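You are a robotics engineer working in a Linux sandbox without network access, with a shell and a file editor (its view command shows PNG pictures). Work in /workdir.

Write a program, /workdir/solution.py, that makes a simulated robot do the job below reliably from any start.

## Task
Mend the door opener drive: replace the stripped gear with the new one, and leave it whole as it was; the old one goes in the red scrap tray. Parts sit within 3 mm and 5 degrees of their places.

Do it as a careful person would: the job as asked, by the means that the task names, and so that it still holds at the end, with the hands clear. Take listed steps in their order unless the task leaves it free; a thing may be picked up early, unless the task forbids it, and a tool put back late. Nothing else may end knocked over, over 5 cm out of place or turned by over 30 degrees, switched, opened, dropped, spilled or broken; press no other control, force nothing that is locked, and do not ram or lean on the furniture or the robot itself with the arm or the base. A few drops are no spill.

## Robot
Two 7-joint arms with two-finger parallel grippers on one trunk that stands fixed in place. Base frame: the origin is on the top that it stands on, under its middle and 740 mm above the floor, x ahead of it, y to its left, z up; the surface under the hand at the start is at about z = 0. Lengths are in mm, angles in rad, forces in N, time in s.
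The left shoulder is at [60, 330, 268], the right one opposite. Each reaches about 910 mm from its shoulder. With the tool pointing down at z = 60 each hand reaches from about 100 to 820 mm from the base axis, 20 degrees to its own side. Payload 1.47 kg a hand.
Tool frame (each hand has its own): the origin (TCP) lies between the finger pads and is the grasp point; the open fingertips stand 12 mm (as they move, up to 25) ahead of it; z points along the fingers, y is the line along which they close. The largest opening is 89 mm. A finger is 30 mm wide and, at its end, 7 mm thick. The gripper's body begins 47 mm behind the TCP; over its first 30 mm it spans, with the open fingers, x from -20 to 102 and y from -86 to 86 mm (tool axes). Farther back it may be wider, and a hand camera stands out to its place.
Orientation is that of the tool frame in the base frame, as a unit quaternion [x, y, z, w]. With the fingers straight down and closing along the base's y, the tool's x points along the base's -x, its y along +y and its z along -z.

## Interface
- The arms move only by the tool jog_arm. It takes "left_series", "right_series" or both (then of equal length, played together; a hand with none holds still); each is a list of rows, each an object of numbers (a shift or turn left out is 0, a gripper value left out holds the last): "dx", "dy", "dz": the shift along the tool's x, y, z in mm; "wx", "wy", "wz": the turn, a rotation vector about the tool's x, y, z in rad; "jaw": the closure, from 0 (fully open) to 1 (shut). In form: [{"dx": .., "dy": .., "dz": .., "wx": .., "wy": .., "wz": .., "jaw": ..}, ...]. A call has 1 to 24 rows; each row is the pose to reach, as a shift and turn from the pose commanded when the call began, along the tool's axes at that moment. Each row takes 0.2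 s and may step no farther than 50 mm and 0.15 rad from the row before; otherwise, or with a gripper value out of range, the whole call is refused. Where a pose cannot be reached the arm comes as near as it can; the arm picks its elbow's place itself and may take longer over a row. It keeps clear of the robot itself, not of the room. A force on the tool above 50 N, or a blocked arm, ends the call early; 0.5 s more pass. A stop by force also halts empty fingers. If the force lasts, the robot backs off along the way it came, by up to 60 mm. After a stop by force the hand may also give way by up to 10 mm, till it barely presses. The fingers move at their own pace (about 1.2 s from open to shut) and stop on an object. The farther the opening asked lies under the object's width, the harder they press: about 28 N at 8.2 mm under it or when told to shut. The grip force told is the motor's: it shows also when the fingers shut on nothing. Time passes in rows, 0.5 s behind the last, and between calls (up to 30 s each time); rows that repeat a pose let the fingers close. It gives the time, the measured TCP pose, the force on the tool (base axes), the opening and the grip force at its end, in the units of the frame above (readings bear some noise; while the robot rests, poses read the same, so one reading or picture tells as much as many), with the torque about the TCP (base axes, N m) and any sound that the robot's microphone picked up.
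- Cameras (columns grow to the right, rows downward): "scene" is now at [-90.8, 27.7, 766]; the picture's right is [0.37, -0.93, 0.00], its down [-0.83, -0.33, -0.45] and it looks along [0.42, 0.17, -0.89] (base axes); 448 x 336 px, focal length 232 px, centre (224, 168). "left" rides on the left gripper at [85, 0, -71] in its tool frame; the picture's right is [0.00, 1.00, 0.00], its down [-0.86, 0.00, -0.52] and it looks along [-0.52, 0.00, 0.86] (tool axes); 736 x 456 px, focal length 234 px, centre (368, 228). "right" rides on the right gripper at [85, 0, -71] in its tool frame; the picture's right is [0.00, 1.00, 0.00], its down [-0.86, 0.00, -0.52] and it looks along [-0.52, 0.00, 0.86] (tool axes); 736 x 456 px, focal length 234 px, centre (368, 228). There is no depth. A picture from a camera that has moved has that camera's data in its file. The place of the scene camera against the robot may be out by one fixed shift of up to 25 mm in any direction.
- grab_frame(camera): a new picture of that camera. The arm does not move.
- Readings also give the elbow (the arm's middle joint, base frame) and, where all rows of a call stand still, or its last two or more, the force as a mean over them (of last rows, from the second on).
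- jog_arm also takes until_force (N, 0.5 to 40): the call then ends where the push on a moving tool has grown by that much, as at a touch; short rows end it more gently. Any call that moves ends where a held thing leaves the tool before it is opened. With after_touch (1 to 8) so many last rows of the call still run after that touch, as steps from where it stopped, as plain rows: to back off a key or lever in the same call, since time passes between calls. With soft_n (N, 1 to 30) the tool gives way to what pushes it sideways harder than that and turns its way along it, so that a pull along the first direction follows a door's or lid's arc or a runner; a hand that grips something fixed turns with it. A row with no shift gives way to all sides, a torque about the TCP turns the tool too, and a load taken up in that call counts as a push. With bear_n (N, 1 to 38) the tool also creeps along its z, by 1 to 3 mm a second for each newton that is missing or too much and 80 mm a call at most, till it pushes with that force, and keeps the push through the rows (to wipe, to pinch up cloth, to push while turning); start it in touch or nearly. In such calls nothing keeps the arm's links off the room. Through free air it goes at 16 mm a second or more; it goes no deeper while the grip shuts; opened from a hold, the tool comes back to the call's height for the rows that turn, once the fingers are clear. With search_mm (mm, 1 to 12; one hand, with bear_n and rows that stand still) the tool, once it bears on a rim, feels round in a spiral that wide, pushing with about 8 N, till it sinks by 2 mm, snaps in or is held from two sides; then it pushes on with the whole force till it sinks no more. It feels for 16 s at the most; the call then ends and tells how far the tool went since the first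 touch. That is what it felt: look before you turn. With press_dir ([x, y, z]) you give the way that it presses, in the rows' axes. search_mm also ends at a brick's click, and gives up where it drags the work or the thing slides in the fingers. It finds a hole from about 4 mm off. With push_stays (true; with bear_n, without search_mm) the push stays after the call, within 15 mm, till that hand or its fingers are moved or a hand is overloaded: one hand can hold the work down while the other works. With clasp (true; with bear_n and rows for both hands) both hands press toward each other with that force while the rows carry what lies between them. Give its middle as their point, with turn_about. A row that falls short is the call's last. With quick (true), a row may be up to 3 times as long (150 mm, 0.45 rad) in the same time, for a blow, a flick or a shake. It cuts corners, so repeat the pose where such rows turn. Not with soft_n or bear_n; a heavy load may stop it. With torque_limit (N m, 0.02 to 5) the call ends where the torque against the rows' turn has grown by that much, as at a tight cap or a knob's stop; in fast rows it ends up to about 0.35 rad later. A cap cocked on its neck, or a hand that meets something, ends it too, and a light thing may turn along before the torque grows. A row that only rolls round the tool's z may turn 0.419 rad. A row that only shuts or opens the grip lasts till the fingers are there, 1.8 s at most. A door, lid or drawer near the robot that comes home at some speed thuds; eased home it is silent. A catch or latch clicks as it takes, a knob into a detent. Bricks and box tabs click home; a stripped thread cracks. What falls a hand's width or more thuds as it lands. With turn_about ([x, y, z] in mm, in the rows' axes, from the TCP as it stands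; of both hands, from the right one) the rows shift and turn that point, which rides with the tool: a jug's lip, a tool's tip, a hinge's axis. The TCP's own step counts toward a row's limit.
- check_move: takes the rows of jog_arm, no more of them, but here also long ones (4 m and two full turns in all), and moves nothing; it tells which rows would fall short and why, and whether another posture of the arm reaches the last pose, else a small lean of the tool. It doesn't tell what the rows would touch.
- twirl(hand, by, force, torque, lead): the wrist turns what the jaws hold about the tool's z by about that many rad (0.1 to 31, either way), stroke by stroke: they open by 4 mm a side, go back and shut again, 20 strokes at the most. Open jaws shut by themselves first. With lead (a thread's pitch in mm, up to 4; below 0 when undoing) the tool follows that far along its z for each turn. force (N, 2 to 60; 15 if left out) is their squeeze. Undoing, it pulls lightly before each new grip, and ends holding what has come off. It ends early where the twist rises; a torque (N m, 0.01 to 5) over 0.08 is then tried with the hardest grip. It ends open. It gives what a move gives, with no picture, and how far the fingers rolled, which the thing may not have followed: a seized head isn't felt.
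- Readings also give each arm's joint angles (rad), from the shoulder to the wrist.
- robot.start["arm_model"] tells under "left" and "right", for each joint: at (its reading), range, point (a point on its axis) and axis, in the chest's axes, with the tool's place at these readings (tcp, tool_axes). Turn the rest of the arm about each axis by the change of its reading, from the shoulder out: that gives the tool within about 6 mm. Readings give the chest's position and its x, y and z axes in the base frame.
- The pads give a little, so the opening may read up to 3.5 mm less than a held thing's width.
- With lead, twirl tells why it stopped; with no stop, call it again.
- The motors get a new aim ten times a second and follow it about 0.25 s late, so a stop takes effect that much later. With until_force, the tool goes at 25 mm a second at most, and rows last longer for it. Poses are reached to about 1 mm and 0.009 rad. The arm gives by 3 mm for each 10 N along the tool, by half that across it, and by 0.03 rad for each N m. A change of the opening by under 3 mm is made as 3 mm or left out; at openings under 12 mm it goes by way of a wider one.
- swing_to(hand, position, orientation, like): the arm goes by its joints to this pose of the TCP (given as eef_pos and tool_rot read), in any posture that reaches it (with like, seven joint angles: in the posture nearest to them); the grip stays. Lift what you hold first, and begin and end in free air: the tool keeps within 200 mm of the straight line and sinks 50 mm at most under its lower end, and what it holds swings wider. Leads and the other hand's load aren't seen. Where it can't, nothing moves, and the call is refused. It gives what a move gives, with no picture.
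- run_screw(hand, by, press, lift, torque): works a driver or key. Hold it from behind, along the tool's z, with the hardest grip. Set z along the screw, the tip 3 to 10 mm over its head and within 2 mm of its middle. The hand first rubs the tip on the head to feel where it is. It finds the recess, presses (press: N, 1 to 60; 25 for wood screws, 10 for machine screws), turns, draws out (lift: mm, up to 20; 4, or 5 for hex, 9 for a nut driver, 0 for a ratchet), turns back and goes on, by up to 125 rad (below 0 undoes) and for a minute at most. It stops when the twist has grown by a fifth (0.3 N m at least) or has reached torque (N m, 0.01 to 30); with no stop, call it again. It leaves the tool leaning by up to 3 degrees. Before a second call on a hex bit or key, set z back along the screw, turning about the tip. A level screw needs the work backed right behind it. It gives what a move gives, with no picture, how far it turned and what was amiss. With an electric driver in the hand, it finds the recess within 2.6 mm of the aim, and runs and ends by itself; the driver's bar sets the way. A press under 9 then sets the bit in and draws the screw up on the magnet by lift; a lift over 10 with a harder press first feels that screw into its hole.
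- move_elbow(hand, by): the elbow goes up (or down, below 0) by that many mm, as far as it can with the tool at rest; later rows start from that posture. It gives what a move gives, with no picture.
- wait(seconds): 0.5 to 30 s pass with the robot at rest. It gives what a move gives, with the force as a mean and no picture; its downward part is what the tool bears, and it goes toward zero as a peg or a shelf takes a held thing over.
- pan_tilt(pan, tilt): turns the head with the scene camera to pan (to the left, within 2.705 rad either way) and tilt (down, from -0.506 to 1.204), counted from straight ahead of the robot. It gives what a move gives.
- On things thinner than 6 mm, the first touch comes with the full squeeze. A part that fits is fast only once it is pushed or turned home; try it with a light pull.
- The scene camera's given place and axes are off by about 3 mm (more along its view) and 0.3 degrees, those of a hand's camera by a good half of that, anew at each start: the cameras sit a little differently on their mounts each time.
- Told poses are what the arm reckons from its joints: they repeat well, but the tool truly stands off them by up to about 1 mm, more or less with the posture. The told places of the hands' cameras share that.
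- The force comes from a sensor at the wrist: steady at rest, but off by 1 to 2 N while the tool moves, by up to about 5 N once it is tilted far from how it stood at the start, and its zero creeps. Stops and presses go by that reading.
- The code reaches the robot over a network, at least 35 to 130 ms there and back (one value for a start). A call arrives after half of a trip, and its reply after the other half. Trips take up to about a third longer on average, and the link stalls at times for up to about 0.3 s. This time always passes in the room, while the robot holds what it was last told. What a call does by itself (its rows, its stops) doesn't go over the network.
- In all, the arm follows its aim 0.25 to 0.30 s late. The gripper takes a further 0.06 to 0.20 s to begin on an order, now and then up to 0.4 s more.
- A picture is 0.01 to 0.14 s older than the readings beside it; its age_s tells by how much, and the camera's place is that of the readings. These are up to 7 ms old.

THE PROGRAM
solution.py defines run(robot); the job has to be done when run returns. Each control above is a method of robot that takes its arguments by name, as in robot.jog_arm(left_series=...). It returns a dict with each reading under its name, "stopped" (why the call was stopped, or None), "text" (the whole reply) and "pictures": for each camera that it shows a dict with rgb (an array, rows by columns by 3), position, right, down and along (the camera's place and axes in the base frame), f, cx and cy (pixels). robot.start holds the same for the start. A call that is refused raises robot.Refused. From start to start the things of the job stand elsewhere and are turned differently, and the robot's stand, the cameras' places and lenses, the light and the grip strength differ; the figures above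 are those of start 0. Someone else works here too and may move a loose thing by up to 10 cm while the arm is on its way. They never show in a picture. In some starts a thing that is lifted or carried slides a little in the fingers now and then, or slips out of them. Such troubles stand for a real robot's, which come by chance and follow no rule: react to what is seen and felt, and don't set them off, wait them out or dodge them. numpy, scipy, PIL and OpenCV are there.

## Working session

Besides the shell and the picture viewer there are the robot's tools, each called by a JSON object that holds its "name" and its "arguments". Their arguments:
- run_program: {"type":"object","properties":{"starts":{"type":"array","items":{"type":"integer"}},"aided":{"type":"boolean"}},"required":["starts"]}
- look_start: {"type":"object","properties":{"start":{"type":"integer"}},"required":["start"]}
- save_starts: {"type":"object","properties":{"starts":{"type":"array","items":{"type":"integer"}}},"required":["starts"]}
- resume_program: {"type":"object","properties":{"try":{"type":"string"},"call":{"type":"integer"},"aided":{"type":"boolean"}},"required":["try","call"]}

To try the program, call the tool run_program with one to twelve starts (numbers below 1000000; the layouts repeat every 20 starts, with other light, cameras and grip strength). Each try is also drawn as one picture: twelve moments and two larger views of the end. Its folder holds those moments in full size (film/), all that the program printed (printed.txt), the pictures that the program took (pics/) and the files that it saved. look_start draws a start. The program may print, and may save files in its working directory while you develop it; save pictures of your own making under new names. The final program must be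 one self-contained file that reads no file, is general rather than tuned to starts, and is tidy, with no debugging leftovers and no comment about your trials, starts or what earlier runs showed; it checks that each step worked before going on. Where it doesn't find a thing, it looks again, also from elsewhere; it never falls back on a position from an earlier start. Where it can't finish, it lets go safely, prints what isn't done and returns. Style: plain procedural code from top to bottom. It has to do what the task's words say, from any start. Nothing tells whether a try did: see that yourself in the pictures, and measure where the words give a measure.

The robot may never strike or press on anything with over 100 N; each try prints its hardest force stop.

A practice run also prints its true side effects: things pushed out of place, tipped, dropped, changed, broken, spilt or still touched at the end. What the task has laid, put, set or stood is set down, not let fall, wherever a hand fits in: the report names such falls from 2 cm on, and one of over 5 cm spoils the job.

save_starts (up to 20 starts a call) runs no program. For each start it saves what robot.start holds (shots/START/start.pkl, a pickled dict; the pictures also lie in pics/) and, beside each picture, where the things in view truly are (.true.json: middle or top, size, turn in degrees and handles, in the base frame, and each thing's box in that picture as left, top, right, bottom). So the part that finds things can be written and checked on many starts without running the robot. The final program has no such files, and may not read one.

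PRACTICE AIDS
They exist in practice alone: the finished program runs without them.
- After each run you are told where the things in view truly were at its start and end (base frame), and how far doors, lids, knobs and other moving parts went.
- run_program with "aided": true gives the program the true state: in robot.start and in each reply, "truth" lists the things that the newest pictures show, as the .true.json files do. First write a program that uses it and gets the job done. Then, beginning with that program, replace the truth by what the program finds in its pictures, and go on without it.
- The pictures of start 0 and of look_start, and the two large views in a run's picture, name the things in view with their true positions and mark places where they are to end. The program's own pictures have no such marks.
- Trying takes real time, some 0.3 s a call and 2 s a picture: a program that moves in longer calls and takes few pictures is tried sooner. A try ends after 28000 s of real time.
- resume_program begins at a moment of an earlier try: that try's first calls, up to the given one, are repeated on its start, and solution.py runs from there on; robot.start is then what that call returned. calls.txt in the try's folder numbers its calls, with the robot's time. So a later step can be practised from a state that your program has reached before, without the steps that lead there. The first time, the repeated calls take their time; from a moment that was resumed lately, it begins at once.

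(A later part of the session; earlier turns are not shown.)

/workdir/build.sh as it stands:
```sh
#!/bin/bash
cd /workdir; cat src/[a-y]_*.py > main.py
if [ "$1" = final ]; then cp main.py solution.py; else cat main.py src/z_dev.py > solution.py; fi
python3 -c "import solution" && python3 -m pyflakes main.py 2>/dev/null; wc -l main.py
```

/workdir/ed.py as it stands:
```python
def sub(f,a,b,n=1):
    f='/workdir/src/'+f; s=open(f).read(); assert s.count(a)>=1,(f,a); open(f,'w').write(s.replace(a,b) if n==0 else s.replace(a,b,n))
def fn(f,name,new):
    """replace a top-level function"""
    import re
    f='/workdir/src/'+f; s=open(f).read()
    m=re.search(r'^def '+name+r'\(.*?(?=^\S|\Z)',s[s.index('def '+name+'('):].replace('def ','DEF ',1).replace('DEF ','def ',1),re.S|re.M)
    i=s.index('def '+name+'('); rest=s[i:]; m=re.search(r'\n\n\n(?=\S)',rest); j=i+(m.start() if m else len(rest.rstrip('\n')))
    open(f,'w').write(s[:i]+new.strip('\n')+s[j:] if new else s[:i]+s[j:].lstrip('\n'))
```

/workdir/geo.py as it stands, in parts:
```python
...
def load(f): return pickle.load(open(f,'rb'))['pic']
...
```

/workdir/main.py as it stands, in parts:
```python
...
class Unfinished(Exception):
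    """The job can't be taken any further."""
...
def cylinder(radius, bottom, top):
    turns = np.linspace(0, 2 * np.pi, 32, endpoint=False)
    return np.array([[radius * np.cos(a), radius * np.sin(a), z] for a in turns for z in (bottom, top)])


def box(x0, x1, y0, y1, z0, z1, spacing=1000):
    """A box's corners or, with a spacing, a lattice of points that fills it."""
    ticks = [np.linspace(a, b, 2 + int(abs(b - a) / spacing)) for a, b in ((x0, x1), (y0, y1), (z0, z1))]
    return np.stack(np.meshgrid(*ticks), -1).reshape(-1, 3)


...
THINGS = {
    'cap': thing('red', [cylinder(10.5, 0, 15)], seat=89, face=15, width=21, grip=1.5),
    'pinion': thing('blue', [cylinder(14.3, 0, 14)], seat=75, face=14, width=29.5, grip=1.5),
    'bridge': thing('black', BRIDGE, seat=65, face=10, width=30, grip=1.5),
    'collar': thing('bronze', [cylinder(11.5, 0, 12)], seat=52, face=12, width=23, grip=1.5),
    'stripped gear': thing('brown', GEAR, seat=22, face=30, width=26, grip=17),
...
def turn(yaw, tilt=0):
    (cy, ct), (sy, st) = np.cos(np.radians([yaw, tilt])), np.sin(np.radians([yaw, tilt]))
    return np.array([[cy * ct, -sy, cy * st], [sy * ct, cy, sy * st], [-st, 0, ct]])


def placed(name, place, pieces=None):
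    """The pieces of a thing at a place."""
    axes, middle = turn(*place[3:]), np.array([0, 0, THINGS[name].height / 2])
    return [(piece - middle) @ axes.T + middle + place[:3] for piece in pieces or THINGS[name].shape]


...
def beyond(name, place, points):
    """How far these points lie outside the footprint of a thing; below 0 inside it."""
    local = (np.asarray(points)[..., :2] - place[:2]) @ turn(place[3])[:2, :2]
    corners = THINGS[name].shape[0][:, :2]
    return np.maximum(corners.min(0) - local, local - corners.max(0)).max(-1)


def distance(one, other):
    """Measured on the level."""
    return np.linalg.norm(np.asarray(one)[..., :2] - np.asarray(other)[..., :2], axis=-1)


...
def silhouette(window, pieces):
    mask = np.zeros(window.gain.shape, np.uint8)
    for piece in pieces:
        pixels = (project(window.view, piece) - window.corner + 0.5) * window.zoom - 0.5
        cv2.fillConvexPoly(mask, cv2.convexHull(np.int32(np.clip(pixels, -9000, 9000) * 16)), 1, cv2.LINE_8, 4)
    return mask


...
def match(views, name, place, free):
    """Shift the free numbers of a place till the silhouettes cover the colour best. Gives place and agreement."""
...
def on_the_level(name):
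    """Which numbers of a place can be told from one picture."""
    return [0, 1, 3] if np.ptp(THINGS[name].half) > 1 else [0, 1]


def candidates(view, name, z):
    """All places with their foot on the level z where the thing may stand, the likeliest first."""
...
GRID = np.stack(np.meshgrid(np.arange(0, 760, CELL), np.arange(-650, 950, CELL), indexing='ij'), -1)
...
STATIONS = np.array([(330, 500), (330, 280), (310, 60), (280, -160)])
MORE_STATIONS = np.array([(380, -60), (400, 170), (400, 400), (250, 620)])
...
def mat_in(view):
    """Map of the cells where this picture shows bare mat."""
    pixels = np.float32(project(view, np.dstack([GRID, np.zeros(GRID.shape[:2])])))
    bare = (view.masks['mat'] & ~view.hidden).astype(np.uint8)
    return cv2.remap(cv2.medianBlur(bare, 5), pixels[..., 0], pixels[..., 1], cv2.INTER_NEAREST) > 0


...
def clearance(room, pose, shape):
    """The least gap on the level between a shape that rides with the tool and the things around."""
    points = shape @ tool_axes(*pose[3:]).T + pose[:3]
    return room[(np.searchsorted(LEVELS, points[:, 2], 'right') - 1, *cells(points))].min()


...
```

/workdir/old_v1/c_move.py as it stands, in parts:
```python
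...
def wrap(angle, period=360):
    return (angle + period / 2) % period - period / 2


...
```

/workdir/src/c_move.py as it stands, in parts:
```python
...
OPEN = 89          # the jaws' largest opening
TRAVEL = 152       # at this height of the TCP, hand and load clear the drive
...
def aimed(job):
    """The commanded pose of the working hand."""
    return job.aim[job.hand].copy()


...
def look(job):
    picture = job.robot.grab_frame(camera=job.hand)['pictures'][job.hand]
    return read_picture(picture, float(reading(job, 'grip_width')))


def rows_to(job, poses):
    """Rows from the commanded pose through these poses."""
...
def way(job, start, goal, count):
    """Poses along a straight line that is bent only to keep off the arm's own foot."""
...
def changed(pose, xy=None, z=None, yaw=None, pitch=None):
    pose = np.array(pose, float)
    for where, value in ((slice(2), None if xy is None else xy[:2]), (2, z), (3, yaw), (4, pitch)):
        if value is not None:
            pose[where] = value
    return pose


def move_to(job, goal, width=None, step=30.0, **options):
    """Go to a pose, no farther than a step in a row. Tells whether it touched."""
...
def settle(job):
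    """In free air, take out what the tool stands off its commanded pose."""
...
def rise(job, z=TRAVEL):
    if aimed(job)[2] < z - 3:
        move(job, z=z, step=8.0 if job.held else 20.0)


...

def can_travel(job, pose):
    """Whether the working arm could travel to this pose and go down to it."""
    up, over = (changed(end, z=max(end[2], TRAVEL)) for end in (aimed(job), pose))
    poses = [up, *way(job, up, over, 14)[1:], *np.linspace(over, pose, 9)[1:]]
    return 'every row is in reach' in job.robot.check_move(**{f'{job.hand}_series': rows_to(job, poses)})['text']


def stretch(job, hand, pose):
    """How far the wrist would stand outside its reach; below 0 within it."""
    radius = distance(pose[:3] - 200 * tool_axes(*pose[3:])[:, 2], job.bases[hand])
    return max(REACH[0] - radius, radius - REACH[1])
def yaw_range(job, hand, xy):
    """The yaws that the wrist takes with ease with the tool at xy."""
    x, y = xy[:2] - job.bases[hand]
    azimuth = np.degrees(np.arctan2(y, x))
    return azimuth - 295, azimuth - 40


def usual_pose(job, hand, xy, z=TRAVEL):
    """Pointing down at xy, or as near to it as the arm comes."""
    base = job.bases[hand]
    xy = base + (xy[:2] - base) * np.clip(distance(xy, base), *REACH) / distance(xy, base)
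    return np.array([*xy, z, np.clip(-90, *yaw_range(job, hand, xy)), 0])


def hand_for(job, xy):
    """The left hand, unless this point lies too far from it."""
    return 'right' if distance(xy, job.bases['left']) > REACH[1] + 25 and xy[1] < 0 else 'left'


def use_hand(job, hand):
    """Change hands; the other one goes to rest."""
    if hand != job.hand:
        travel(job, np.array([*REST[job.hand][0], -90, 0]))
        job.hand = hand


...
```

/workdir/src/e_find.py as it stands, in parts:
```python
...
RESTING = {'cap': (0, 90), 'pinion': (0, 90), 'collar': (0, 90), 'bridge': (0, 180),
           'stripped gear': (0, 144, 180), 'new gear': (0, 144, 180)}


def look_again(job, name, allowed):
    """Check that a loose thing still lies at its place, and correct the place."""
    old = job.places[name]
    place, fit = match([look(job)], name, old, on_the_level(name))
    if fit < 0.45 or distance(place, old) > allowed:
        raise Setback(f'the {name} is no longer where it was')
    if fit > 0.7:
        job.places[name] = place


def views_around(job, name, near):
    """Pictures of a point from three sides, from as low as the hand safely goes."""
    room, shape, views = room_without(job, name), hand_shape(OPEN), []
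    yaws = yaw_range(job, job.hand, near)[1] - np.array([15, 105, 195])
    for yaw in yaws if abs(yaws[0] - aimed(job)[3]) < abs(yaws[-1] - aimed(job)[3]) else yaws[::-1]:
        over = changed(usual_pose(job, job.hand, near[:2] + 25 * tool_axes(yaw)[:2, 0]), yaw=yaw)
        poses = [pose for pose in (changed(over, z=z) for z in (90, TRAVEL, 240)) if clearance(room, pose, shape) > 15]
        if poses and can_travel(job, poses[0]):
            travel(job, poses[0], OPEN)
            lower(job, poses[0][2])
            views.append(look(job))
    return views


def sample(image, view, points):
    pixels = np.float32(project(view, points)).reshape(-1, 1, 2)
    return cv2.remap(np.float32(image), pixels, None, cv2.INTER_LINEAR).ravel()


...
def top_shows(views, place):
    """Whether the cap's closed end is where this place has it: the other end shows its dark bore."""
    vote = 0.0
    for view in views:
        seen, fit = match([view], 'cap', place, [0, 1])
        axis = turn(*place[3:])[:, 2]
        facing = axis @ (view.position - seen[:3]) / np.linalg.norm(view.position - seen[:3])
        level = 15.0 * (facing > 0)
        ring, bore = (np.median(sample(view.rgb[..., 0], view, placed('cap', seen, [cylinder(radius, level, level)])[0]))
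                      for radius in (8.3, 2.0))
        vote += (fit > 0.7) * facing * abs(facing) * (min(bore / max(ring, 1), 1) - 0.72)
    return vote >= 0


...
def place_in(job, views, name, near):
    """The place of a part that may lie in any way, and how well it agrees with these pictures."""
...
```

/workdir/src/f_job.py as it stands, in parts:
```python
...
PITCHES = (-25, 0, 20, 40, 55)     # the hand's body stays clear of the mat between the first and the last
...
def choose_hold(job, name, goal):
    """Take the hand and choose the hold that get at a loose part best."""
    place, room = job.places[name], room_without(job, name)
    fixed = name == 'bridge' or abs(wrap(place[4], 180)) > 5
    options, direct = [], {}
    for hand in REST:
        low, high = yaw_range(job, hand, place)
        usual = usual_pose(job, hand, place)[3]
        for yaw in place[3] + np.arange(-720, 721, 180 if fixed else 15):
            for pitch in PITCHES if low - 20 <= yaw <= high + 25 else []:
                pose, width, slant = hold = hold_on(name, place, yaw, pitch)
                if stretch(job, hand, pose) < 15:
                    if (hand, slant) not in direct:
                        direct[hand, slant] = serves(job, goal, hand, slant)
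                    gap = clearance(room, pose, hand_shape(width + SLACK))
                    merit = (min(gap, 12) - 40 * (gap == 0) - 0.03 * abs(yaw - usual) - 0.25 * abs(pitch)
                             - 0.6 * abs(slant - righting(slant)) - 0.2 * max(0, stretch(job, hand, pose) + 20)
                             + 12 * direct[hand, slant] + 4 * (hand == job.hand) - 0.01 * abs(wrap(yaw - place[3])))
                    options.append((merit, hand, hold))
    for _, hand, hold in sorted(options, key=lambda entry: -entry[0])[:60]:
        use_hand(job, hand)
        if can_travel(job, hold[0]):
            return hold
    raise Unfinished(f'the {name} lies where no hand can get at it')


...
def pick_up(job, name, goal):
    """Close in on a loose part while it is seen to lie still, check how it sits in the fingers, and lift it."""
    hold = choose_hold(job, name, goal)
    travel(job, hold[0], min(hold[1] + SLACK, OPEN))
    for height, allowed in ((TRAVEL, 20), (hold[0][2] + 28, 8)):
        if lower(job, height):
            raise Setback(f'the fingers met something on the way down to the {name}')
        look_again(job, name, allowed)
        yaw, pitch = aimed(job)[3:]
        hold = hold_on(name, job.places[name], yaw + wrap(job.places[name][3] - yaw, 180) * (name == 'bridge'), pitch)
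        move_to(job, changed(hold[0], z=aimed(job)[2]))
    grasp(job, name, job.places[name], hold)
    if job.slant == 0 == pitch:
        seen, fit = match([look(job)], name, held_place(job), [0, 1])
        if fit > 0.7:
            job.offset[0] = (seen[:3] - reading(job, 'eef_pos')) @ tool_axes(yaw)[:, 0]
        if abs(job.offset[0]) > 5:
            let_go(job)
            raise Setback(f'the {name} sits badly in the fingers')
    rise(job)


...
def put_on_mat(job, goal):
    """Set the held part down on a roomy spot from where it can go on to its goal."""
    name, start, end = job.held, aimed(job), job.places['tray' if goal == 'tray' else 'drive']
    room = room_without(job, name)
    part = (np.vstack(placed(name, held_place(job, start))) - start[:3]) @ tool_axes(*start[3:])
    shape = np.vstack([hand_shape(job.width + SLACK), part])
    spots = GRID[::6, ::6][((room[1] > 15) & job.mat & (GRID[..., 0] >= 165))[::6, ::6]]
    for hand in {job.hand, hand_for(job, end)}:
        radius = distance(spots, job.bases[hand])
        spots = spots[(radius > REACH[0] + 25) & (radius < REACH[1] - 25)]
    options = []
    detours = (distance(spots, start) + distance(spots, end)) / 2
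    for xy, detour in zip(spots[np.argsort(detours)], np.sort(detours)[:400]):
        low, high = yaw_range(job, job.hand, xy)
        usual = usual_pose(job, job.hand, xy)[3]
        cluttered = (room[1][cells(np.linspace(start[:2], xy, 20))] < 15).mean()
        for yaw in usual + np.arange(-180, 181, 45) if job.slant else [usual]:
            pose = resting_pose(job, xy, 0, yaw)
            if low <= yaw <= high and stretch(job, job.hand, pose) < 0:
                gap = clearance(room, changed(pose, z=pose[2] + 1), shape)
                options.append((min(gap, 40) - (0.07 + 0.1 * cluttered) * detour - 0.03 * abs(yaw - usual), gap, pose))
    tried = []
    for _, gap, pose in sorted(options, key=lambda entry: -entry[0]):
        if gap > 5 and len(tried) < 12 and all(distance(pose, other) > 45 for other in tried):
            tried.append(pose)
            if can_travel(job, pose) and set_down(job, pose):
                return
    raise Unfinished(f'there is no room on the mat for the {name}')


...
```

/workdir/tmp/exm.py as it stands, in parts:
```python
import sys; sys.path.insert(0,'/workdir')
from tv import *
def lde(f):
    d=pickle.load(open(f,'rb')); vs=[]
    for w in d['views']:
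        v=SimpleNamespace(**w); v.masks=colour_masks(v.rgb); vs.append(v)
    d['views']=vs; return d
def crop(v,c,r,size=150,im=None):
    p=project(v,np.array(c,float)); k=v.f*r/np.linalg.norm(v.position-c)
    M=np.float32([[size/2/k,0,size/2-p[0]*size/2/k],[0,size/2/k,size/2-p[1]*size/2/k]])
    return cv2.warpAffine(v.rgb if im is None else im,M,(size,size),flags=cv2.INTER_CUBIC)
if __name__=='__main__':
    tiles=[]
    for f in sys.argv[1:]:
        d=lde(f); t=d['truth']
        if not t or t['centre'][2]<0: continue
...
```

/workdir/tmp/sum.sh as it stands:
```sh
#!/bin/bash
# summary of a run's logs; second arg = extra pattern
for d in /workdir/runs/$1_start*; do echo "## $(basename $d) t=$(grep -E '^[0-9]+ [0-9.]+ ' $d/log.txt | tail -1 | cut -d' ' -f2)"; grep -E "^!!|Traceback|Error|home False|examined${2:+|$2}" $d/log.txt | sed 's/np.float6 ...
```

```bash
cd /workdir && tmp/sum.sh 016 "hold |spot|DUMP|INJECT " | awk '!/out of reach/ || !c++' | cut -c1-120; grep -n "check" runs/016_start13/log.txt | tail -3 | cut -c1-250; sed -n '/^6[0-5] /p' runs/016_start13/log.txt | cut -c1-160; grep "PIC" runs/016_start10/log.txt | tail -12 | cut -c1-120
```

```text
## 016_start10 t=89.8
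 INJECT cap tumble [390. 595. 152. -90. 23.2]
 DUMP cap None
 examined [231.4 88.4 7. 98.6 90. ] 0.48
!! Unfinished the cap could not be found
## 016_start11 t=274.4
 INJECT cap tumble [465. 325. 152. -90. 33.7]
 DUMP cap None
 examined [ 470.4 270.1 0. -90. -180. ] 0.93
 hold left (([469.1, 275. , 30.5, -75. , -25. ]), 21, (155.0))
!! Setback the cap slipped out of the fingers
 DUMP cap None
 examined [ 467.3 153.8 0. -74.9 -180. ] 0.9
 hold left (([ 459.6, 153.8, 30.3, -179.9, 40. ]), 21, (-140.0))
 spot [375. 221.7 29. -90. -25. ] slant -140.0
 DUMP cap ([377.0, 187.0, 8.0], [0.0, 15.0], 180, -177.0)
 examined [ 377.1 186.2 0. -90. -180. ] 0.93
 hold left (([377.1, 191.3, 30.5, -90. , -25. ]), 21, (155.0))
 spot [ 404.4 220.6 26.6 -225. 55. ] slant 155.0
 DUMP cap ([397.0, 222.0, 8.0], [0.0, 15.0], 0, 42.0)
 examined [ 397.5 221.2 0. -225. 0. ] 0.92
 hold left (([397.5, 221.2, 26.5, -90. , 0. ]), 21, (0.0))
## 016_start12 t=198.9
 INJECT cap tumble [450. 520. 152. -90. 21.5]
 DUMP cap ([437.0, 599.0, 11.0], [-2.0, 23.0], 90, -169.0)
 examined [438.2 599.6 3. -77.5 -90. ] 0.9
 hold left (([437.1, 604.5, 30.5, -77.5, -25. ]), 21, (65.0))
 spot [390. 576.4 26.6 -90. 55. ] slant 65.0
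 DUMP cap ([387.0, 594.0, 8.0], [0.0, 15.0], 180, 109.0)
 examined [ 388.5 593.5 0. -90. -180. ] 0.91
 hold left (([ 389.8, 588.6, 30.5, -255. , -25. ]), 21, (155.0))
 spot [390. 572.7 26.6 -90. 55. ] slant 155.0
 DUMP cap ([393.0, 565.0, 8.0], [0.0, 15.0], 0, 78.0)
 examined [392.8 564.9 0. -90. 0. ] 0.92
 hold left (([ 392.8, 564.9, 26.5, -180. , 0. ]), 21, (0.0))
## 016_start13 t=125.0
 INJECT cap tumble [345. 400. 152. -90. 45.2]
 DUMP cap ([347.0, 318.0, 11.0], [-2.0, 23.0], 90, -47.0)
 examined [348.1 318.3 3. 45.9 -90. ] 0.89
 hold left (([ 350.9, 321.2, 30.1, -314.1, 20. ]), 21, (110.0))
 spot [ 350. 365. 26.9 -225. 55. ] slant 110.0
!! Setback the left arm did not get where it was sent: out of reach
!! Unfinished the cap could not be brought to the mat
## 016_start14 t=385.9
 INJECT cap tumble [495. 295. 152. -90. 29.5]
 DUMP cap None
 examined [ 493.8 264.3 0. -90. -180. ] 0.89
 hold left (([493.8, 269.4, 30.5, -90. , -25. ]), 21, (155.0))
 spot [ 443.3 250. 26.6 -180. 55. ] slant 155.0
 DUMP cap ([461.0, 250.0, 11.0], [-2.0, 23.0], 90, -89.0)
 examined [461.1 249.8 3. 3.5 90. ] 0.91
 hold left (([ 453.4, 249.3, 30.3, -176.5, 40. ]), 21, (130.0))
 spot [ 437.3 250. 29.4 -180. 55. ] slant 130.0
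 DUMP cap ([449.0, 259.0, 11.0], [-4.0, 25.0], 90, 89.0)
 examined [ 448.7 259.3 3. -176.9 -90. ] 0.9
 hold left (([ 441. , 258.9, 30.3, -176.9, 40. ]), 21, (130.0))
 spot [ 437.1 250. 28.9 -180. 55. ] slant 130.0
 DUMP cap ([451.0, 252.0, 11.0], [-4.0, 25.0], 90, 87.0)
 examined [450.1 251.2 3. 0.5 90. ] 0.91
 hold left (([ 442.4, 251.1, 30.3, -179.5, 40. ]), 21, (130.0))
 spot [ 396. 274. 29.2 -225. 55. ] slant 130.0
 DUMP cap ([399.0, 260.0, 11.0], [-2.0, 23.0], 90, 47.0)
 examined [ 398.3 260.9 3. -226.6 -90. ] 0.9
 hold left (([ 398.3, 260.9, 26.5, -226.6, 0. ]), 21, (90.0))
 spot [ 335.7 285.7 26.6 -135. 55. ] slant 90.0
 DUMP cap ([337.0, 288.0, 8.0], [0.0, 15.0], 0, -154.0)
 examined [ 336.9 288.6 0. -135. 0. ] 0.89
 hold left (([336.9, 288.6, 26.5, -90. , 0. ]), 21, (0.0))
## 016_start16 t=230.8
 INJECT cap tumble [345. 430. 152. -90. 28.5]
 DUMP cap None
 examined [ 345.8 601.1 0. -90. -180. ] 0.91
 hold left (([ 349.4, 597.5, 30.5, -225. , -25. ]), 21, (155.0))
 spot [360. 407.8 26.6 -90. 55. ] slant 155.0
 DUMP cap ([364.0, 427.0, 11.0], [-4.0, 25.0], 90, 177.0)
 examined [363.7 428.2 3. 85.8 90. ] 0.91
 hold left (([364.1, 433.3, 30.5, -94.2, -25. ]), 21, (65.0))
 spot [360. 411.3 26.6 -90. 55. ] slant 65.0
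 DUMP cap ([357.0, 425.0, 8.0], [0.0, 15.0], 0, 143.0)
 examined [356.6 426.4 0. -90. 0. ] 0.92
 hold left (([356.6, 426.4, 26.5, -90. , 0. ]), 21, (0.0))
60 87.6 lower<set_down<put_on_mat l [348.9 364.4  37.1] F [0.1 0.2 0.1] w 20.4  
61 89.7 lower<set_down<put_on_mat l [349.7 364.8  28.3] F [ 0.8 -0.2  0.3] w 20.4 TOUCH 
62 PIC _peek<set_down true [358.0, 356.0, 13.0] [-2.0, 27.0] tilt 55 yaw -25.0  INHAND [-1.7  1.2 -1.3]
63 91.1 jaws<let_go<set_down l [349.7 364.8  28.3] F [ 0.5 -0.2 -0.2] w 38.7  
64 93.1 rise<set_down<put_on_mat l [349.4 365.3 152. ] F [ 0.4  0.1 -0.1] w 38.7  
65 96.2 travel<search<set_down l [351.1 363.2 158.5] F [-0.1 -0.3 -0.5] w 88.5  
38 PIC views_around<search   
43 PIC views_around<search   
48 PIC views_around<search   
52 PIC search<recover   
54 PIC search<recover   
56 PIC search<recover   
58 PIC search<recover   
60 PIC search<recover   
62 PIC search<recover   
64 PIC search<recover   
66 PIC search<recover   
67 PIC    
```

```bash
cd /workdir && grep -B5 "slipped" runs/016_start11/log.txt | cut -c1-130; sed -n '/^6[5-6]\b/,+1p' runs/016_start13/calls.txt | cut -c1-300 | head; ls runs/016_start12/ex*; python3 - <<'EOF'
import sys; sys.path.insert(0,'tmp')
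from exm import *
d=lde(sorted(glob.glob('runs/016_start12/ex*'))[0])
top=np.hstack([crop(v,d['truth']['centre'],24,240) for v in d['views']]*2)[:,:1104]
ims=[cv2.resize(cv2.imread(f)[:,:,::-1],(368,228),interpolation=cv2.INTER_AREA) for f in sorted(glob.glob('runs/016_start10/v*.png'))[8:]]
ims=[ims[i] for i in (0,4,5,6,7,8)]
cv2.imwrite('tmp/m.png',cv2.resize(np.vstack([top,np.hstack(ims[:3]),np.hstack(ims[3:])]),None,fx=1.4,fy=1.4)[:,:,::-1])
for f in sorted(glob.glob('runs/016_start13/v*.pkl'))[-3:]: print(f,pickle.load(open(f,'rb'))['last']['left_joint angles'])
print(pickle.load(open('shots/0/start.pkl','rb'))['arm_model']['left']['range'])
EOF
```

```text
54 75.9 pick_up l [469.2 273.7  58.6] F [0.  0.1 0.3] w 39.2  
55 77.7 lower<grasp<pick_up l [469.8 274.   35.9] F [ 0.1 -0.1  0.1] w 39.2  
56 79.2 lower<grasp<pick_up l [469.3 273.9  30. ] F [0.1 0.2 0.4] w 39.2  
57 80.7 jaws<grasp<pick_up l [469.4 274.   30.1] F [0.  0.2 0.4] w 20.9  
58 84.2 rise<pick_up l [469.7 273.9 144.4] F [-0.5 -0.4  0.3] w 0.0 stopped in row 16 (left hand): the held thing left the tool; t
!! Setback the cap slipped out of the fingers
65 96.2 s jog_arm
66 96.3 s grab_frame
runs/016_start12/ex_cap_045.pkl
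runs/016_start12/ex_cap_077.pkl
runs/016_start12/ex_cap_111.pkl
runs/016_start13/v102.pkl [0.134, -1.82, -1.716, 3.157, -1.421, 0.997, -0.374]
runs/016_start13/v105.pkl [0.133, -1.801, -1.712, 3.157, -1.407, 0.976, -0.382]
runs/016_start13/v109.pkl [0.377, -1.763, -1.018, 3.026, -0.853, 0.965, -0.23]
[[-3.05433, 3.05433], [-2.02458, 2.05949], [-3.05433, 3.05433], [-0.05236, 3.15905], [-3.05433, 3.05433], [-1.65806, 3.10669], [-3.05433, 3.05433]]
```

View /workdir/tmp/m.png

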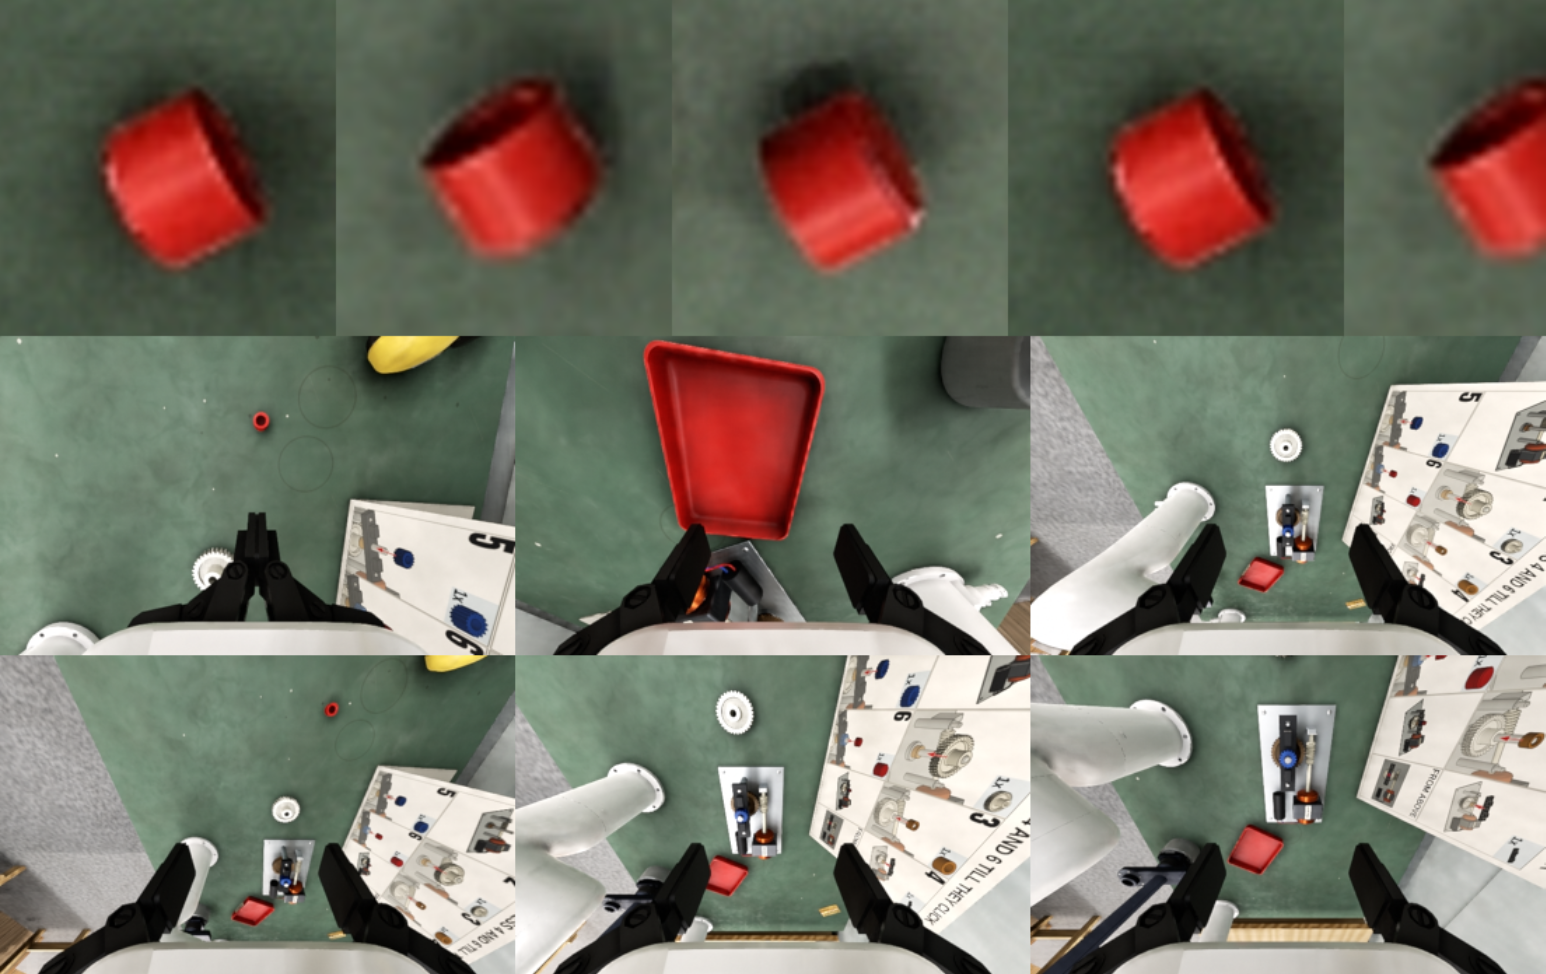

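```bash
cd /workdir && python3 - <<'EOF'
from ed import *
C='c_move.py'
fn(C,'travel','''
def legs(job, pose):
    """The corners of the way to a pose, or to the travelling height over it. The hand turns only while it points down."""
    up, over = (changed(end, z=max(end[2], TRAVEL)) for end in (aimed(job), pose))
    if not (up[4] or over[4]):
        return [over]
    corners = [changed(usual_pose(job, job.hand, end, end[2]), yaw=end[3]) for end in (up, over)]
    return corners[:bool(up[4])] + corners[1:] + [over][:bool(over[4])]


def travel(job, pose, width=None):
    rise(job)
    for corner in legs(job, pose):
        move_to(job, corner, width, step=22.0 if job.held else 35.0)
    if pose[2] <= TRAVEL:
        settle(job)
''')
fn(C,'can_travel','''
def can_travel(job, pose):
    """Whether the working arm could travel to this pose and go down to it."""
    corners = legs(job, pose)
    poses = [changed(aimed(job), z=max(aimed(job)[2], TRAVEL))]
    for corner in corners:
        poses.extend(way(job, poses[-1], corner, 18 // len(corners))[1:])
    poses.extend(np.linspace(poses[-1], pose, 6)[1:])
    return 'every row is in reach' in job.robot.check_move(**{f'{job.hand}_series': rows_to(job, poses)})['text']
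''')
E='e_find.py'
sub(E,'''def look_again(job''','''def look_for(job, name):
    """A picture in which the big thing that has this part's colour counts as hidden."""
    view = look(job)
    if name in LOOKALIKES:
        whole = SimpleNamespace(view=view, corner=0, zoom=1, gain=view.hidden)
        other = silhouette(whole, placed(LOOKALIKES[name], job.places[LOOKALIKES[name]]))
        view.hidden |= cv2.dilate(other, np.ones((7, 7), np.uint8)) > 0
    return view


def look_again(job''')
sub(E,"(0, 144, 180)}\n","(0, 144, 180)}\nLOOKALIKES = {'cap': 'tray', 'new gear': 'drive'}\n")
sub(E,"match([look(job)], name, old","match([look_for(job, name)], name, old")
sub(E,"views.append(look(job))","views.append(look_for(job, name))")
sub(E,"near[:2] + 25 * tool_axes","near[:2] + 45 * tool_axes")
fn(E,'search','''
def may_lie_at(job, name, place):
    """A loose thing lies on the mat, on the drive or in the tray, and not in a picture on the leaflet."""
    around = job.mat[::2, ::2][abs(beyond(name, place, GRID[::2, ::2]) - 15) < 8]
    return around.size and around.mean() > 0.3 or any(beyond(other, job.places[other], place) < 10 for other in ('drive', 'tray'))


def search(job, name):
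    """Look for a loose thing, first about its last place, then all over the mat."""
    last, tried = job.places[name], []
    stations = sorted([*STATIONS, *MORE_STATIONS], key=lambda xy: distance(xy, last))
    for xy, z, about in [(last, TRAVEL + 50, 0), (last, 320, 180), *((xy, 320, 0) for xy in stations)]:
        if not job.held:
            use_hand(job, hand_for(job, xy))
        pose = usual_pose(job, job.hand, xy, z)
        pose[3] = max(pose[3] - about, yaw_range(job, job.hand, pose)[0])
        if not can_travel(job, pose):
            continue
        travel(job, pose, None if job.held else OPEN)
        view = look_for(job, name)
        job.mat |= mat_in(view)
        job.others[job.mat] = 0
        guesses = [(place, fit) for place, fit in candidates(view, name, 0) if fit > 0.35
                   and may_lie_at(job, name, place) and sum(distance(place, other) < 30 for other in tried) < 2]
        for place, fit in guesses[:2]:
            tried.append(place)
            place[3] = last[3] + wrap(place[3] - last[3], 180) * (3 in on_the_level(name))
            if name != 'tray':
                use_hand(job, hand_for(job, place))
                views = views_around(job, name, place)
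                place, fit = place_in(job, views, name, place) if len(views) > 1 else (place, fit)
            if fit > 0.65:
                job.places[name] = place
                job.others[beyond(name, place, GRID) < 8 + THINGS[name].height / 2] = 0
                return
    raise Unfinished(f'the {name} could not be found')
''')
F='f_job.py'
sub(F,"match([look(job)], name, held_place","match([look_for(job, name)], name, held_place")
sub(F,"- 0.25 * abs(pitch)\n","- 0.12 * abs(pitch) - 6 * (slant > 30)\n")
sub(F,'''                gap = clearance(room, changed(pose, z=pose[2] + 1), shape)
''','''                gap = clearance(room, changed(pose, z=pose[2] + 1), shape)
                if abs(job.slant - pose[4]) > 40:
                    gap = min(gap, clearance(room, np.array([*xy, 36, yaw, PITCHES[0] + PITCHES[-1] - pose[4]]), shape))
''')
EOF
cat > tmp/t6.py <<'EOF'
import sys; sys.path.insert(0,'/workdir/tmp'); sys.path.insert(0,'/workdir')
from exm import *
tiles=[]
for f in sorted(glob.glob('runs/*/ex_cap*')):
    d=lde(f)
    if len(d['views'])<2: continue
    job=SimpleNamespace(places=dict(drive=d['drive'],tray=d['tray']))
    p,fit=place_in(job,d['views'],'cap',d['near'].copy())
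    if fit<0.7: continue
    o=[]
    for view in d['views']:
        seen,ft=match([view],'cap',p,[0,1]); axis=turn(*p[3:])[:,2]; mid=seen[:3]+[0,0,7.5]
        facing=axis@(view.position-mid)/np.linalg.norm(view.position-mid); level=15.0*(facing>0)
        S=lambda pts: sample(view.rgb[...,0],view,placed('cap',seen,[pts])[0])
        ring=np.median(S(cylinder(8.3,level,level))); bore=np.median(S(cylinder(2.,level,level))); lit=np.percentile(S(box(-8,8,-8,8,2,13,2)),90)
        o.append('%+.2f b/r %.2f b/l %.2f'%(facing,bore/ring,bore/lit))
    print(f[5:-4].replace('_start',' ').replace('/ex_cap',''),int(p[4]),' | '.join(o))
EOF
python3 tmp/t6.py
```

```text
015 0_045 -180 -0.82 b/r 0.20 b/l 0.19 | -0.80 b/r 0.11 b/l 0.11 | -0.77 b/r 0.14 b/l 0.14
015 1_047 0 +0.78 b/r 1.01 b/l 1.00 | +0.74 b/r 1.04 b/l 0.99 | +0.79 b/r 0.19 b/l 0.06
015 6_045 -90 -0.35 b/r 0.56 b/l 0.14 | -0.41 b/r 0.71 b/l 0.13 | +0.25 b/r 1.02 b/l 0.58
015 7_044 -180 -0.79 b/r 0.12 b/l 0.11 | -0.88 b/r 0.22 b/l 0.20 | -0.89 b/r 0.27 b/l 0.26
015 8_049 -90 -0.55 b/r 0.49 b/l 0.12 | -0.26 b/r 0.56 b/l 0.17 | +0.54 b/r 1.13 b/l 0.45
016 11_046 -180 -0.81 b/r 0.21 b/l 0.20 | -0.94 b/r 0.32 b/l 0.31 | -0.94 b/r 0.32 b/l 0.33
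016 11_072 -180 -0.94 b/r 0.31 b/l 0.29 | -0.94 b/r 0.36 b/l 0.35 | -0.94 b/r 0.33 b/l 0.32
016 11_106 -180 -0.81 b/r 0.22 b/l 0.20 | -0.89 b/r 0.18 b/l 0.17 | -0.81 b/r 0.13 b/l 0.13
016 11_142 0 +0.81 b/r 1.07 b/l 1.00 | +0.89 b/r 1.06 b/l 1.00 | +0.89 b/r 1.05 b/l 0.98
016 12_045 -90 +0.25 b/r 0.94 b/l 0.31 | +0.29 b/r 0.76 b/l 0.28 | -0.24 b/r 0.98 b/l 0.44
016 12_077 -180 -0.89 b/r 0.27 b/l 0.25 | -0.94 b/r 0.29 b/l 0.27 | -0.89 b/r 0.25 b/l 0.23
016 12_111 0 +0.89 b/r 1.03 b/l 0.96 | +0.89 b/r 1.01 b/l 0.98 | +0.89 b/r 1.02 b/l 0.99
016 13_044 -90 -0.13 b/r 1.00 b/l 0.33 | -0.44 b/r 0.16 b/l 0.03 | +0.10 b/r 1.08 b/l 0.47
016 14_046 -180 -0.81 b/r 0.24 b/l 0.22 | -0.89 b/r 0.22 b/l 0.21 | -0.94 b/r 0.37 b/l 0.36
016 14_081 90 -0.20 b/r 0.82 b/l 0.47 | +0.44 b/r 0.89 b/l 0.19 | +0.11 b/r 0.99 b/l 0.38
016 14_114 -90 -0.22 b/r 0.98 b/l 0.44 | +0.43 b/r 0.84 b/l 0.17 | +0.16 b/r 0.83 b/l 0.27
016 14_147 90 -0.23 b/r 0.78 b/l 0.43 | +0.43 b/r 0.79 b/l 0.18
016 14_183 -90 -0.55 b/r 0.76 b/l 0.26 | +0.22 b/r 0.97 b/l 0.24 | +0.44 b/r 0.85 b/l 0.23
016 14_222 0 +0.81 b/r 1.08 b/l 0.99 | +0.81 b/r 1.04 b/l 1.00 | +0.81 b/r 1.05 b/l 0.99
016 16_045 -180 -0.89 b/r 0.34 b/l 0.29 | -0.94 b/r 0.35 b/l 0.33 | -0.89 b/r 0.30 b/l 0.29
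016 16_082 90 +0.33 b/r 0.96 b/l 0.33 | +0.49 b/r 1.13 b/l 0.28 | -0.33 b/r 0.71 b/l 0.19
016 16_122 0 +0.81 b/r 1.03 b/l 0.99 | +0.81 b/r 1.01 b/l 0.99 | +0.82 b/r 1.00 b/l 0.99
```

```bash
cd /workdir && python3 - <<'EOF'
from ed import *
E='e_find.py'
sub(E,"(min(bore / max(ring, 1), 1) - 0.72)","np.clip(bore / max(ring, 1) - 0.88, -0.2, 0.2)")
sub(E,'''    """Pictures of a point from three sides, from as low as the hand safely goes."""''','''    """Pictures of a place from three sides, square to its yaw, from as low as the hand safely goes."""''')
sub(E,"    yaws = yaw_range(job, job.hand, near)[1] - np.array([15, 105, 195])\n","    high = yaw_range(job, job.hand, near)[1] + 10\n    yaws = high - (high - near[3]) % 90 - np.array([0, 90, 180])\n")
sub(E,'''def may_lie_at(job''','''def examine(job, name, place):
    """Find out how a part lies. A cap on its side gets a second round, so that its ends are seen."""
    use_hand(job, hand_for(job, place))
    fit = 0.0
    for _ in range(2):
        views = views_around(job, name, place)
        if views:
            place, fit = place_in(job, views, name, place)
        if name != 'cap' or place[4] % 180 == 0 or fit < 0.65:
            break
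    return place, fit


def may_lie_at(job''')
sub(E,'''                use_hand(job, hand_for(job, place))
                views = views_around(job, name, place)
                place, fit = place_in(job, views, name, place) if len(views) > 1 else (place, fit)
''','''                place, fit = examine(job, name, place)
''')
EOF
./build.sh
```

```text
1059 main.py
```

{"name": "run_program", "arguments": {"starts": [10,13,14,17,18,2], "aided": true}}

```text
start 10: the program ran to its end; ended at 271 s after 185 calls; force stops 0; side effects: none; picture: runs/017_start10/film.png
truly, at the start (base frame, mm): new gear middle [325.0, 491.0, 15.0], turned 89.0 degrees; blue limit pinion middle [330.0, 300.0, 82.0], turned -90.0 degrees; bearing bridge middle [330.0, 300.0, 75.0], turned -90.0 degrees; red shaft cap middle [330.0, 300.0, 97.0], turned -90.0 degrees; stripped gear middle [330.0, 300.0, 37.0], turned -90.0 degrees; scrap tray top [228.0, 10.0, 4.0], turned -121.0 degrees; red scrap tray middle [228.0, 10.0, 13.0], turned -121.0 degrees; leaflet middle [615.0, 392.0, 133.0], turned -93.0 degrees
truly, at the end (base frame, mm): new gear middle [325.0, 491.0, 15.0], turned 89.0 degrees; blue limit pinion middle [330.0, 300.0, 82.0], turned -90.0 degrees; bearing bridge middle [330.0, 300.0, 75.0], turned -90.0 degrees; red shaft cap middle [330.0, 300.0, 97.0], turned -129.0 degrees; stripped gear middle [330.0, 300.0, 37.0], turned -90.0 degrees; scrap tray top [228.0, 10.0, 4.0], turned -121.0 degrees; leaflet middle [615.0, 392.0, 133.0], turned -93.0 degrees; red scrap tray middle [228.0, 10.0, 13.0], turned -121.0 degrees
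INJECTED drop
The drive is mended, and the stripped gear lies in the tray.

start 13: the program ran to its end; ended at 115 s after 85 calls; force stops 0; side effects: none; picture: runs/017_start13/film.png
truly, at the start (base frame, mm): new gear middle [182.0, 203.0, 15.0], turned 171.0 degrees; blue limit pinion middle [330.0, 200.0, 82.0], turned -90.0 degrees; bearing bridge middle [330.0, 200.0, 75.0], turned -90.0 degrees; red shaft cap middle [330.0, 200.0, 97.0], turned -90.0 degrees; stripped gear middle [330.0, 200.0, 37.0], turned -90.0 degrees; scrap tray top [169.0, 1.0, 4.0], turned -67.0 degrees; red scrap tray middle [169.0, 1.0, 13.0], turned -67.0 degrees; leaflet middle [589.0, 119.0, 133.0], turned -88.0 degrees
truly, at the end (base frame, mm): new gear middle [182.0, 203.0, 15.0], turned 171.0 degrees; blue limit pinion middle [330.0, 200.0, 82.0], turned -90.0 degrees; bearing bridge middle [330.0, 200.0, 75.0], turned -90.0 degrees; red shaft cap middle [330.0, 200.0, 97.0], turned -82.0 degrees; stripped gear middle [330.0, 200.0, 37.0], turned -90.0 degrees; scrap tray top [169.0, 1.0, 4.0], turned -67.0 degrees; leaflet middle [589.0, 119.0, 133.0], turned -88.0 degrees; red scrap tray middle [169.0, 1.0, 13.0], turned -67.0 degrees
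INJECTED drop
The drive is mended, and the stripped gear lies in the tray.

start 14: the program ran to its end; ended at 110 s after 82 calls; force stops 0; side effects: none; picture: runs/017_start14/film.png
truly, at the start (base frame, mm): new gear middle [259.0, 227.0, 15.0], turned 30.0 degrees; blue limit pinion middle [330.0, 50.0, 82.0], turned -90.0 degrees; bearing bridge middle [330.0, 50.0, 75.0], turned -90.0 degrees; red shaft cap middle [330.0, 50.0, 97.0], turned -90.0 degrees; stripped gear middle [330.0, 50.0, 37.0], turned -90.0 degrees; scrap tray top [247.0, -243.0, 4.0], turned -113.0 degrees; leaflet middle [598.0, -1.0, 133.0], turned -92.0 degrees; red scrap tray middle [247.0, -243.0, 13.0], turned -113.0 degrees
truly, at the end (base frame, mm): new gear middle [259.0, 227.0, 15.0], turned 30.0 degrees; blue limit pinion middle [330.0, 50.0, 82.0], turned -90.0 degrees; bearing bridge middle [330.0, 50.0, 75.0], turned -90.0 degrees; red shaft cap middle [330.0, 50.0, 97.0], turned -81.0 degrees; stripped gear middle [330.0, 50.0, 37.0], turned -90.0 degrees; scrap tray top [247.0, -243.0, 4.0], turned -113.0 degrees; leaflet middle [598.0, -1.0, 133.0], turned -92.0 degrees; red scrap tray middle [247.0, -243.0, 13.0], turned -113.0 degrees
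INJECTED drop
The drive is mended, and the stripped gear lies in the tray.

start 17: the program ran to its end; ended at 281 s after 186 calls; force stops 0; side effects: none; picture: runs/017_start17/film.png
truly, at the start (base frame, mm): new gear middle [415.0, 517.0, 15.0], turned 76.0 degrees; blue limit pinion middle [380.0, 200.0, 82.0], turned -90.0 degrees; bearing bridge middle [380.0, 200.0, 75.0], turned -90.0 degrees; red shaft cap middle [380.0, 200.0, 97.0], turned -90.0 degrees; stripped gear middle [380.0, 200.0, 37.0], turned -90.0 degrees; scrap tray top [220.0, -37.0, 4.0], turned -69.0 degrees; leaflet middle [625.0, 211.0, 133.0], turned -78.0 degrees; red scrap tray middle [220.0, -37.0, 13.0], turned -69.0 degrees; ear defenders middle [650.0, 750.0, 41.0], turned -70.0 degrees
truly, at the end (base frame, mm): new gear middle [415.0, 517.0, 15.0], turned 76.0 degrees; blue limit pinion middle [380.0, 200.0, 82.0], turned -90.0 degrees; bearing bridge middle [380.0, 200.0, 75.0], turned -90.0 degrees; red shaft cap middle [380.0, 200.0, 97.0], turned 168.0 degrees; stripped gear middle [380.0, 200.0, 37.0], turned -90.0 degrees; scrap tray top [220.0, -37.0, 4.0], turned -69.0 degrees; leaflet middle [625.0, 211.0, 133.0], turned -78.0 degrees; red scrap tray middle [220.0, -37.0, 13.0], turned -69.0 degrees
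INJECTED drop
The drive is mended, and the stripped gear lies in the tray.

start 18: the program ran to its end; ended at 274 s after 176 calls; force stops 0; side effects: none; picture: runs/017_start18/film.png
truly, at the start (base frame, mm): new gear middle [214.0, 49.0, 15.0], turned 126.0 degrees; blue limit pinion middle [330.0, 150.0, 82.0], turned -90.0 degrees; bearing bridge middle [330.0, 150.0, 75.0], turned -90.0 degrees; red shaft cap middle [330.0, 150.0, 97.0], turned -90.0 degrees; stripped gear middle [330.0, 150.0, 37.0], turned -90.0 degrees; scrap tray top [333.0, -171.0, 4.0], turned -55.0 degrees; leaflet middle [559.0, 222.0, 133.0], turned -81.0 degrees; red scrap tray middle [333.0, -171.0, 13.0], turned -55.0 degrees
truly, at the end (base frame, mm): new gear middle [214.0, 49.0, 15.0], turned 126.0 degrees; blue limit pinion middle [330.0, 150.0, 82.0], turned -90.0 degrees; bearing bridge middle [330.0, 150.0, 75.0], turned -90.0 degrees; red shaft cap middle [330.0, 150.0, 97.0], turned 31.0 degrees; stripped gear middle [330.0, 150.0, 37.0], turned -90.0 degrees; scrap tray top [333.0, -171.0, 4.0], turned -55.0 degrees; leaflet middle [559.0, 222.0, 133.0], turned -81.0 degrees; red scrap tray middle [333.0, -171.0, 13.0], turned -55.0 degrees
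@28 the cap slipped out of the fingers
The drive is mended, and the stripped gear lies in the tray.

start 2: the program ran to its end; ended at 395 s after 264 calls; force stops 0; side effects: none; picture: runs/017_start2/film.png
truly, at the start (base frame, mm): new gear middle [306.0, 555.0, 15.0], turned -43.0 degrees; blue limit pinion middle [280.0, 300.0, 82.0], turned -90.0 degrees; bearing bridge middle [280.0, 300.0, 75.0], turned -90.0 degrees; red shaft cap middle [280.0, 300.0, 97.0], turned -90.0 degrees; stripped gear middle [280.0, 300.0, 37.0], turned -90.0 degrees; scrap tray top [330.0, -58.0, 4.0], turned -124.0 degrees; leaflet middle [511.0, 302.0, 133.0], turned -83.0 degrees; red scrap tray middle [330.0, -58.0, 13.0], turned -124.0 degrees; ear defenders middle [550.0, 850.0, 41.0], turned -70.0 degrees
truly, at the end (base frame, mm): new gear middle [306.0, 555.0, 15.0], turned -43.0 degrees; blue limit pinion middle [280.0, 300.0, 82.0], turned -90.0 degrees; bearing bridge middle [280.0, 300.0, 75.0], turned -90.0 degrees; red shaft cap middle [280.0, 300.0, 97.0], turned 29.0 degrees; stripped gear middle [280.0, 300.0, 37.0], turned -90.0 degrees; scrap tray top [330.0, -58.0, 4.0], turned -124.0 degrees; leaflet middle [515.0, 298.0, 133.0], turned -84.0 degrees; red scrap tray middle [330.0, -58.0, 13.0], turned -124.0 degrees
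INJECTED drop
@69 the fingers met something on the way down to the cap
The drive is mended, and the stripped gear lies in the tray.
```

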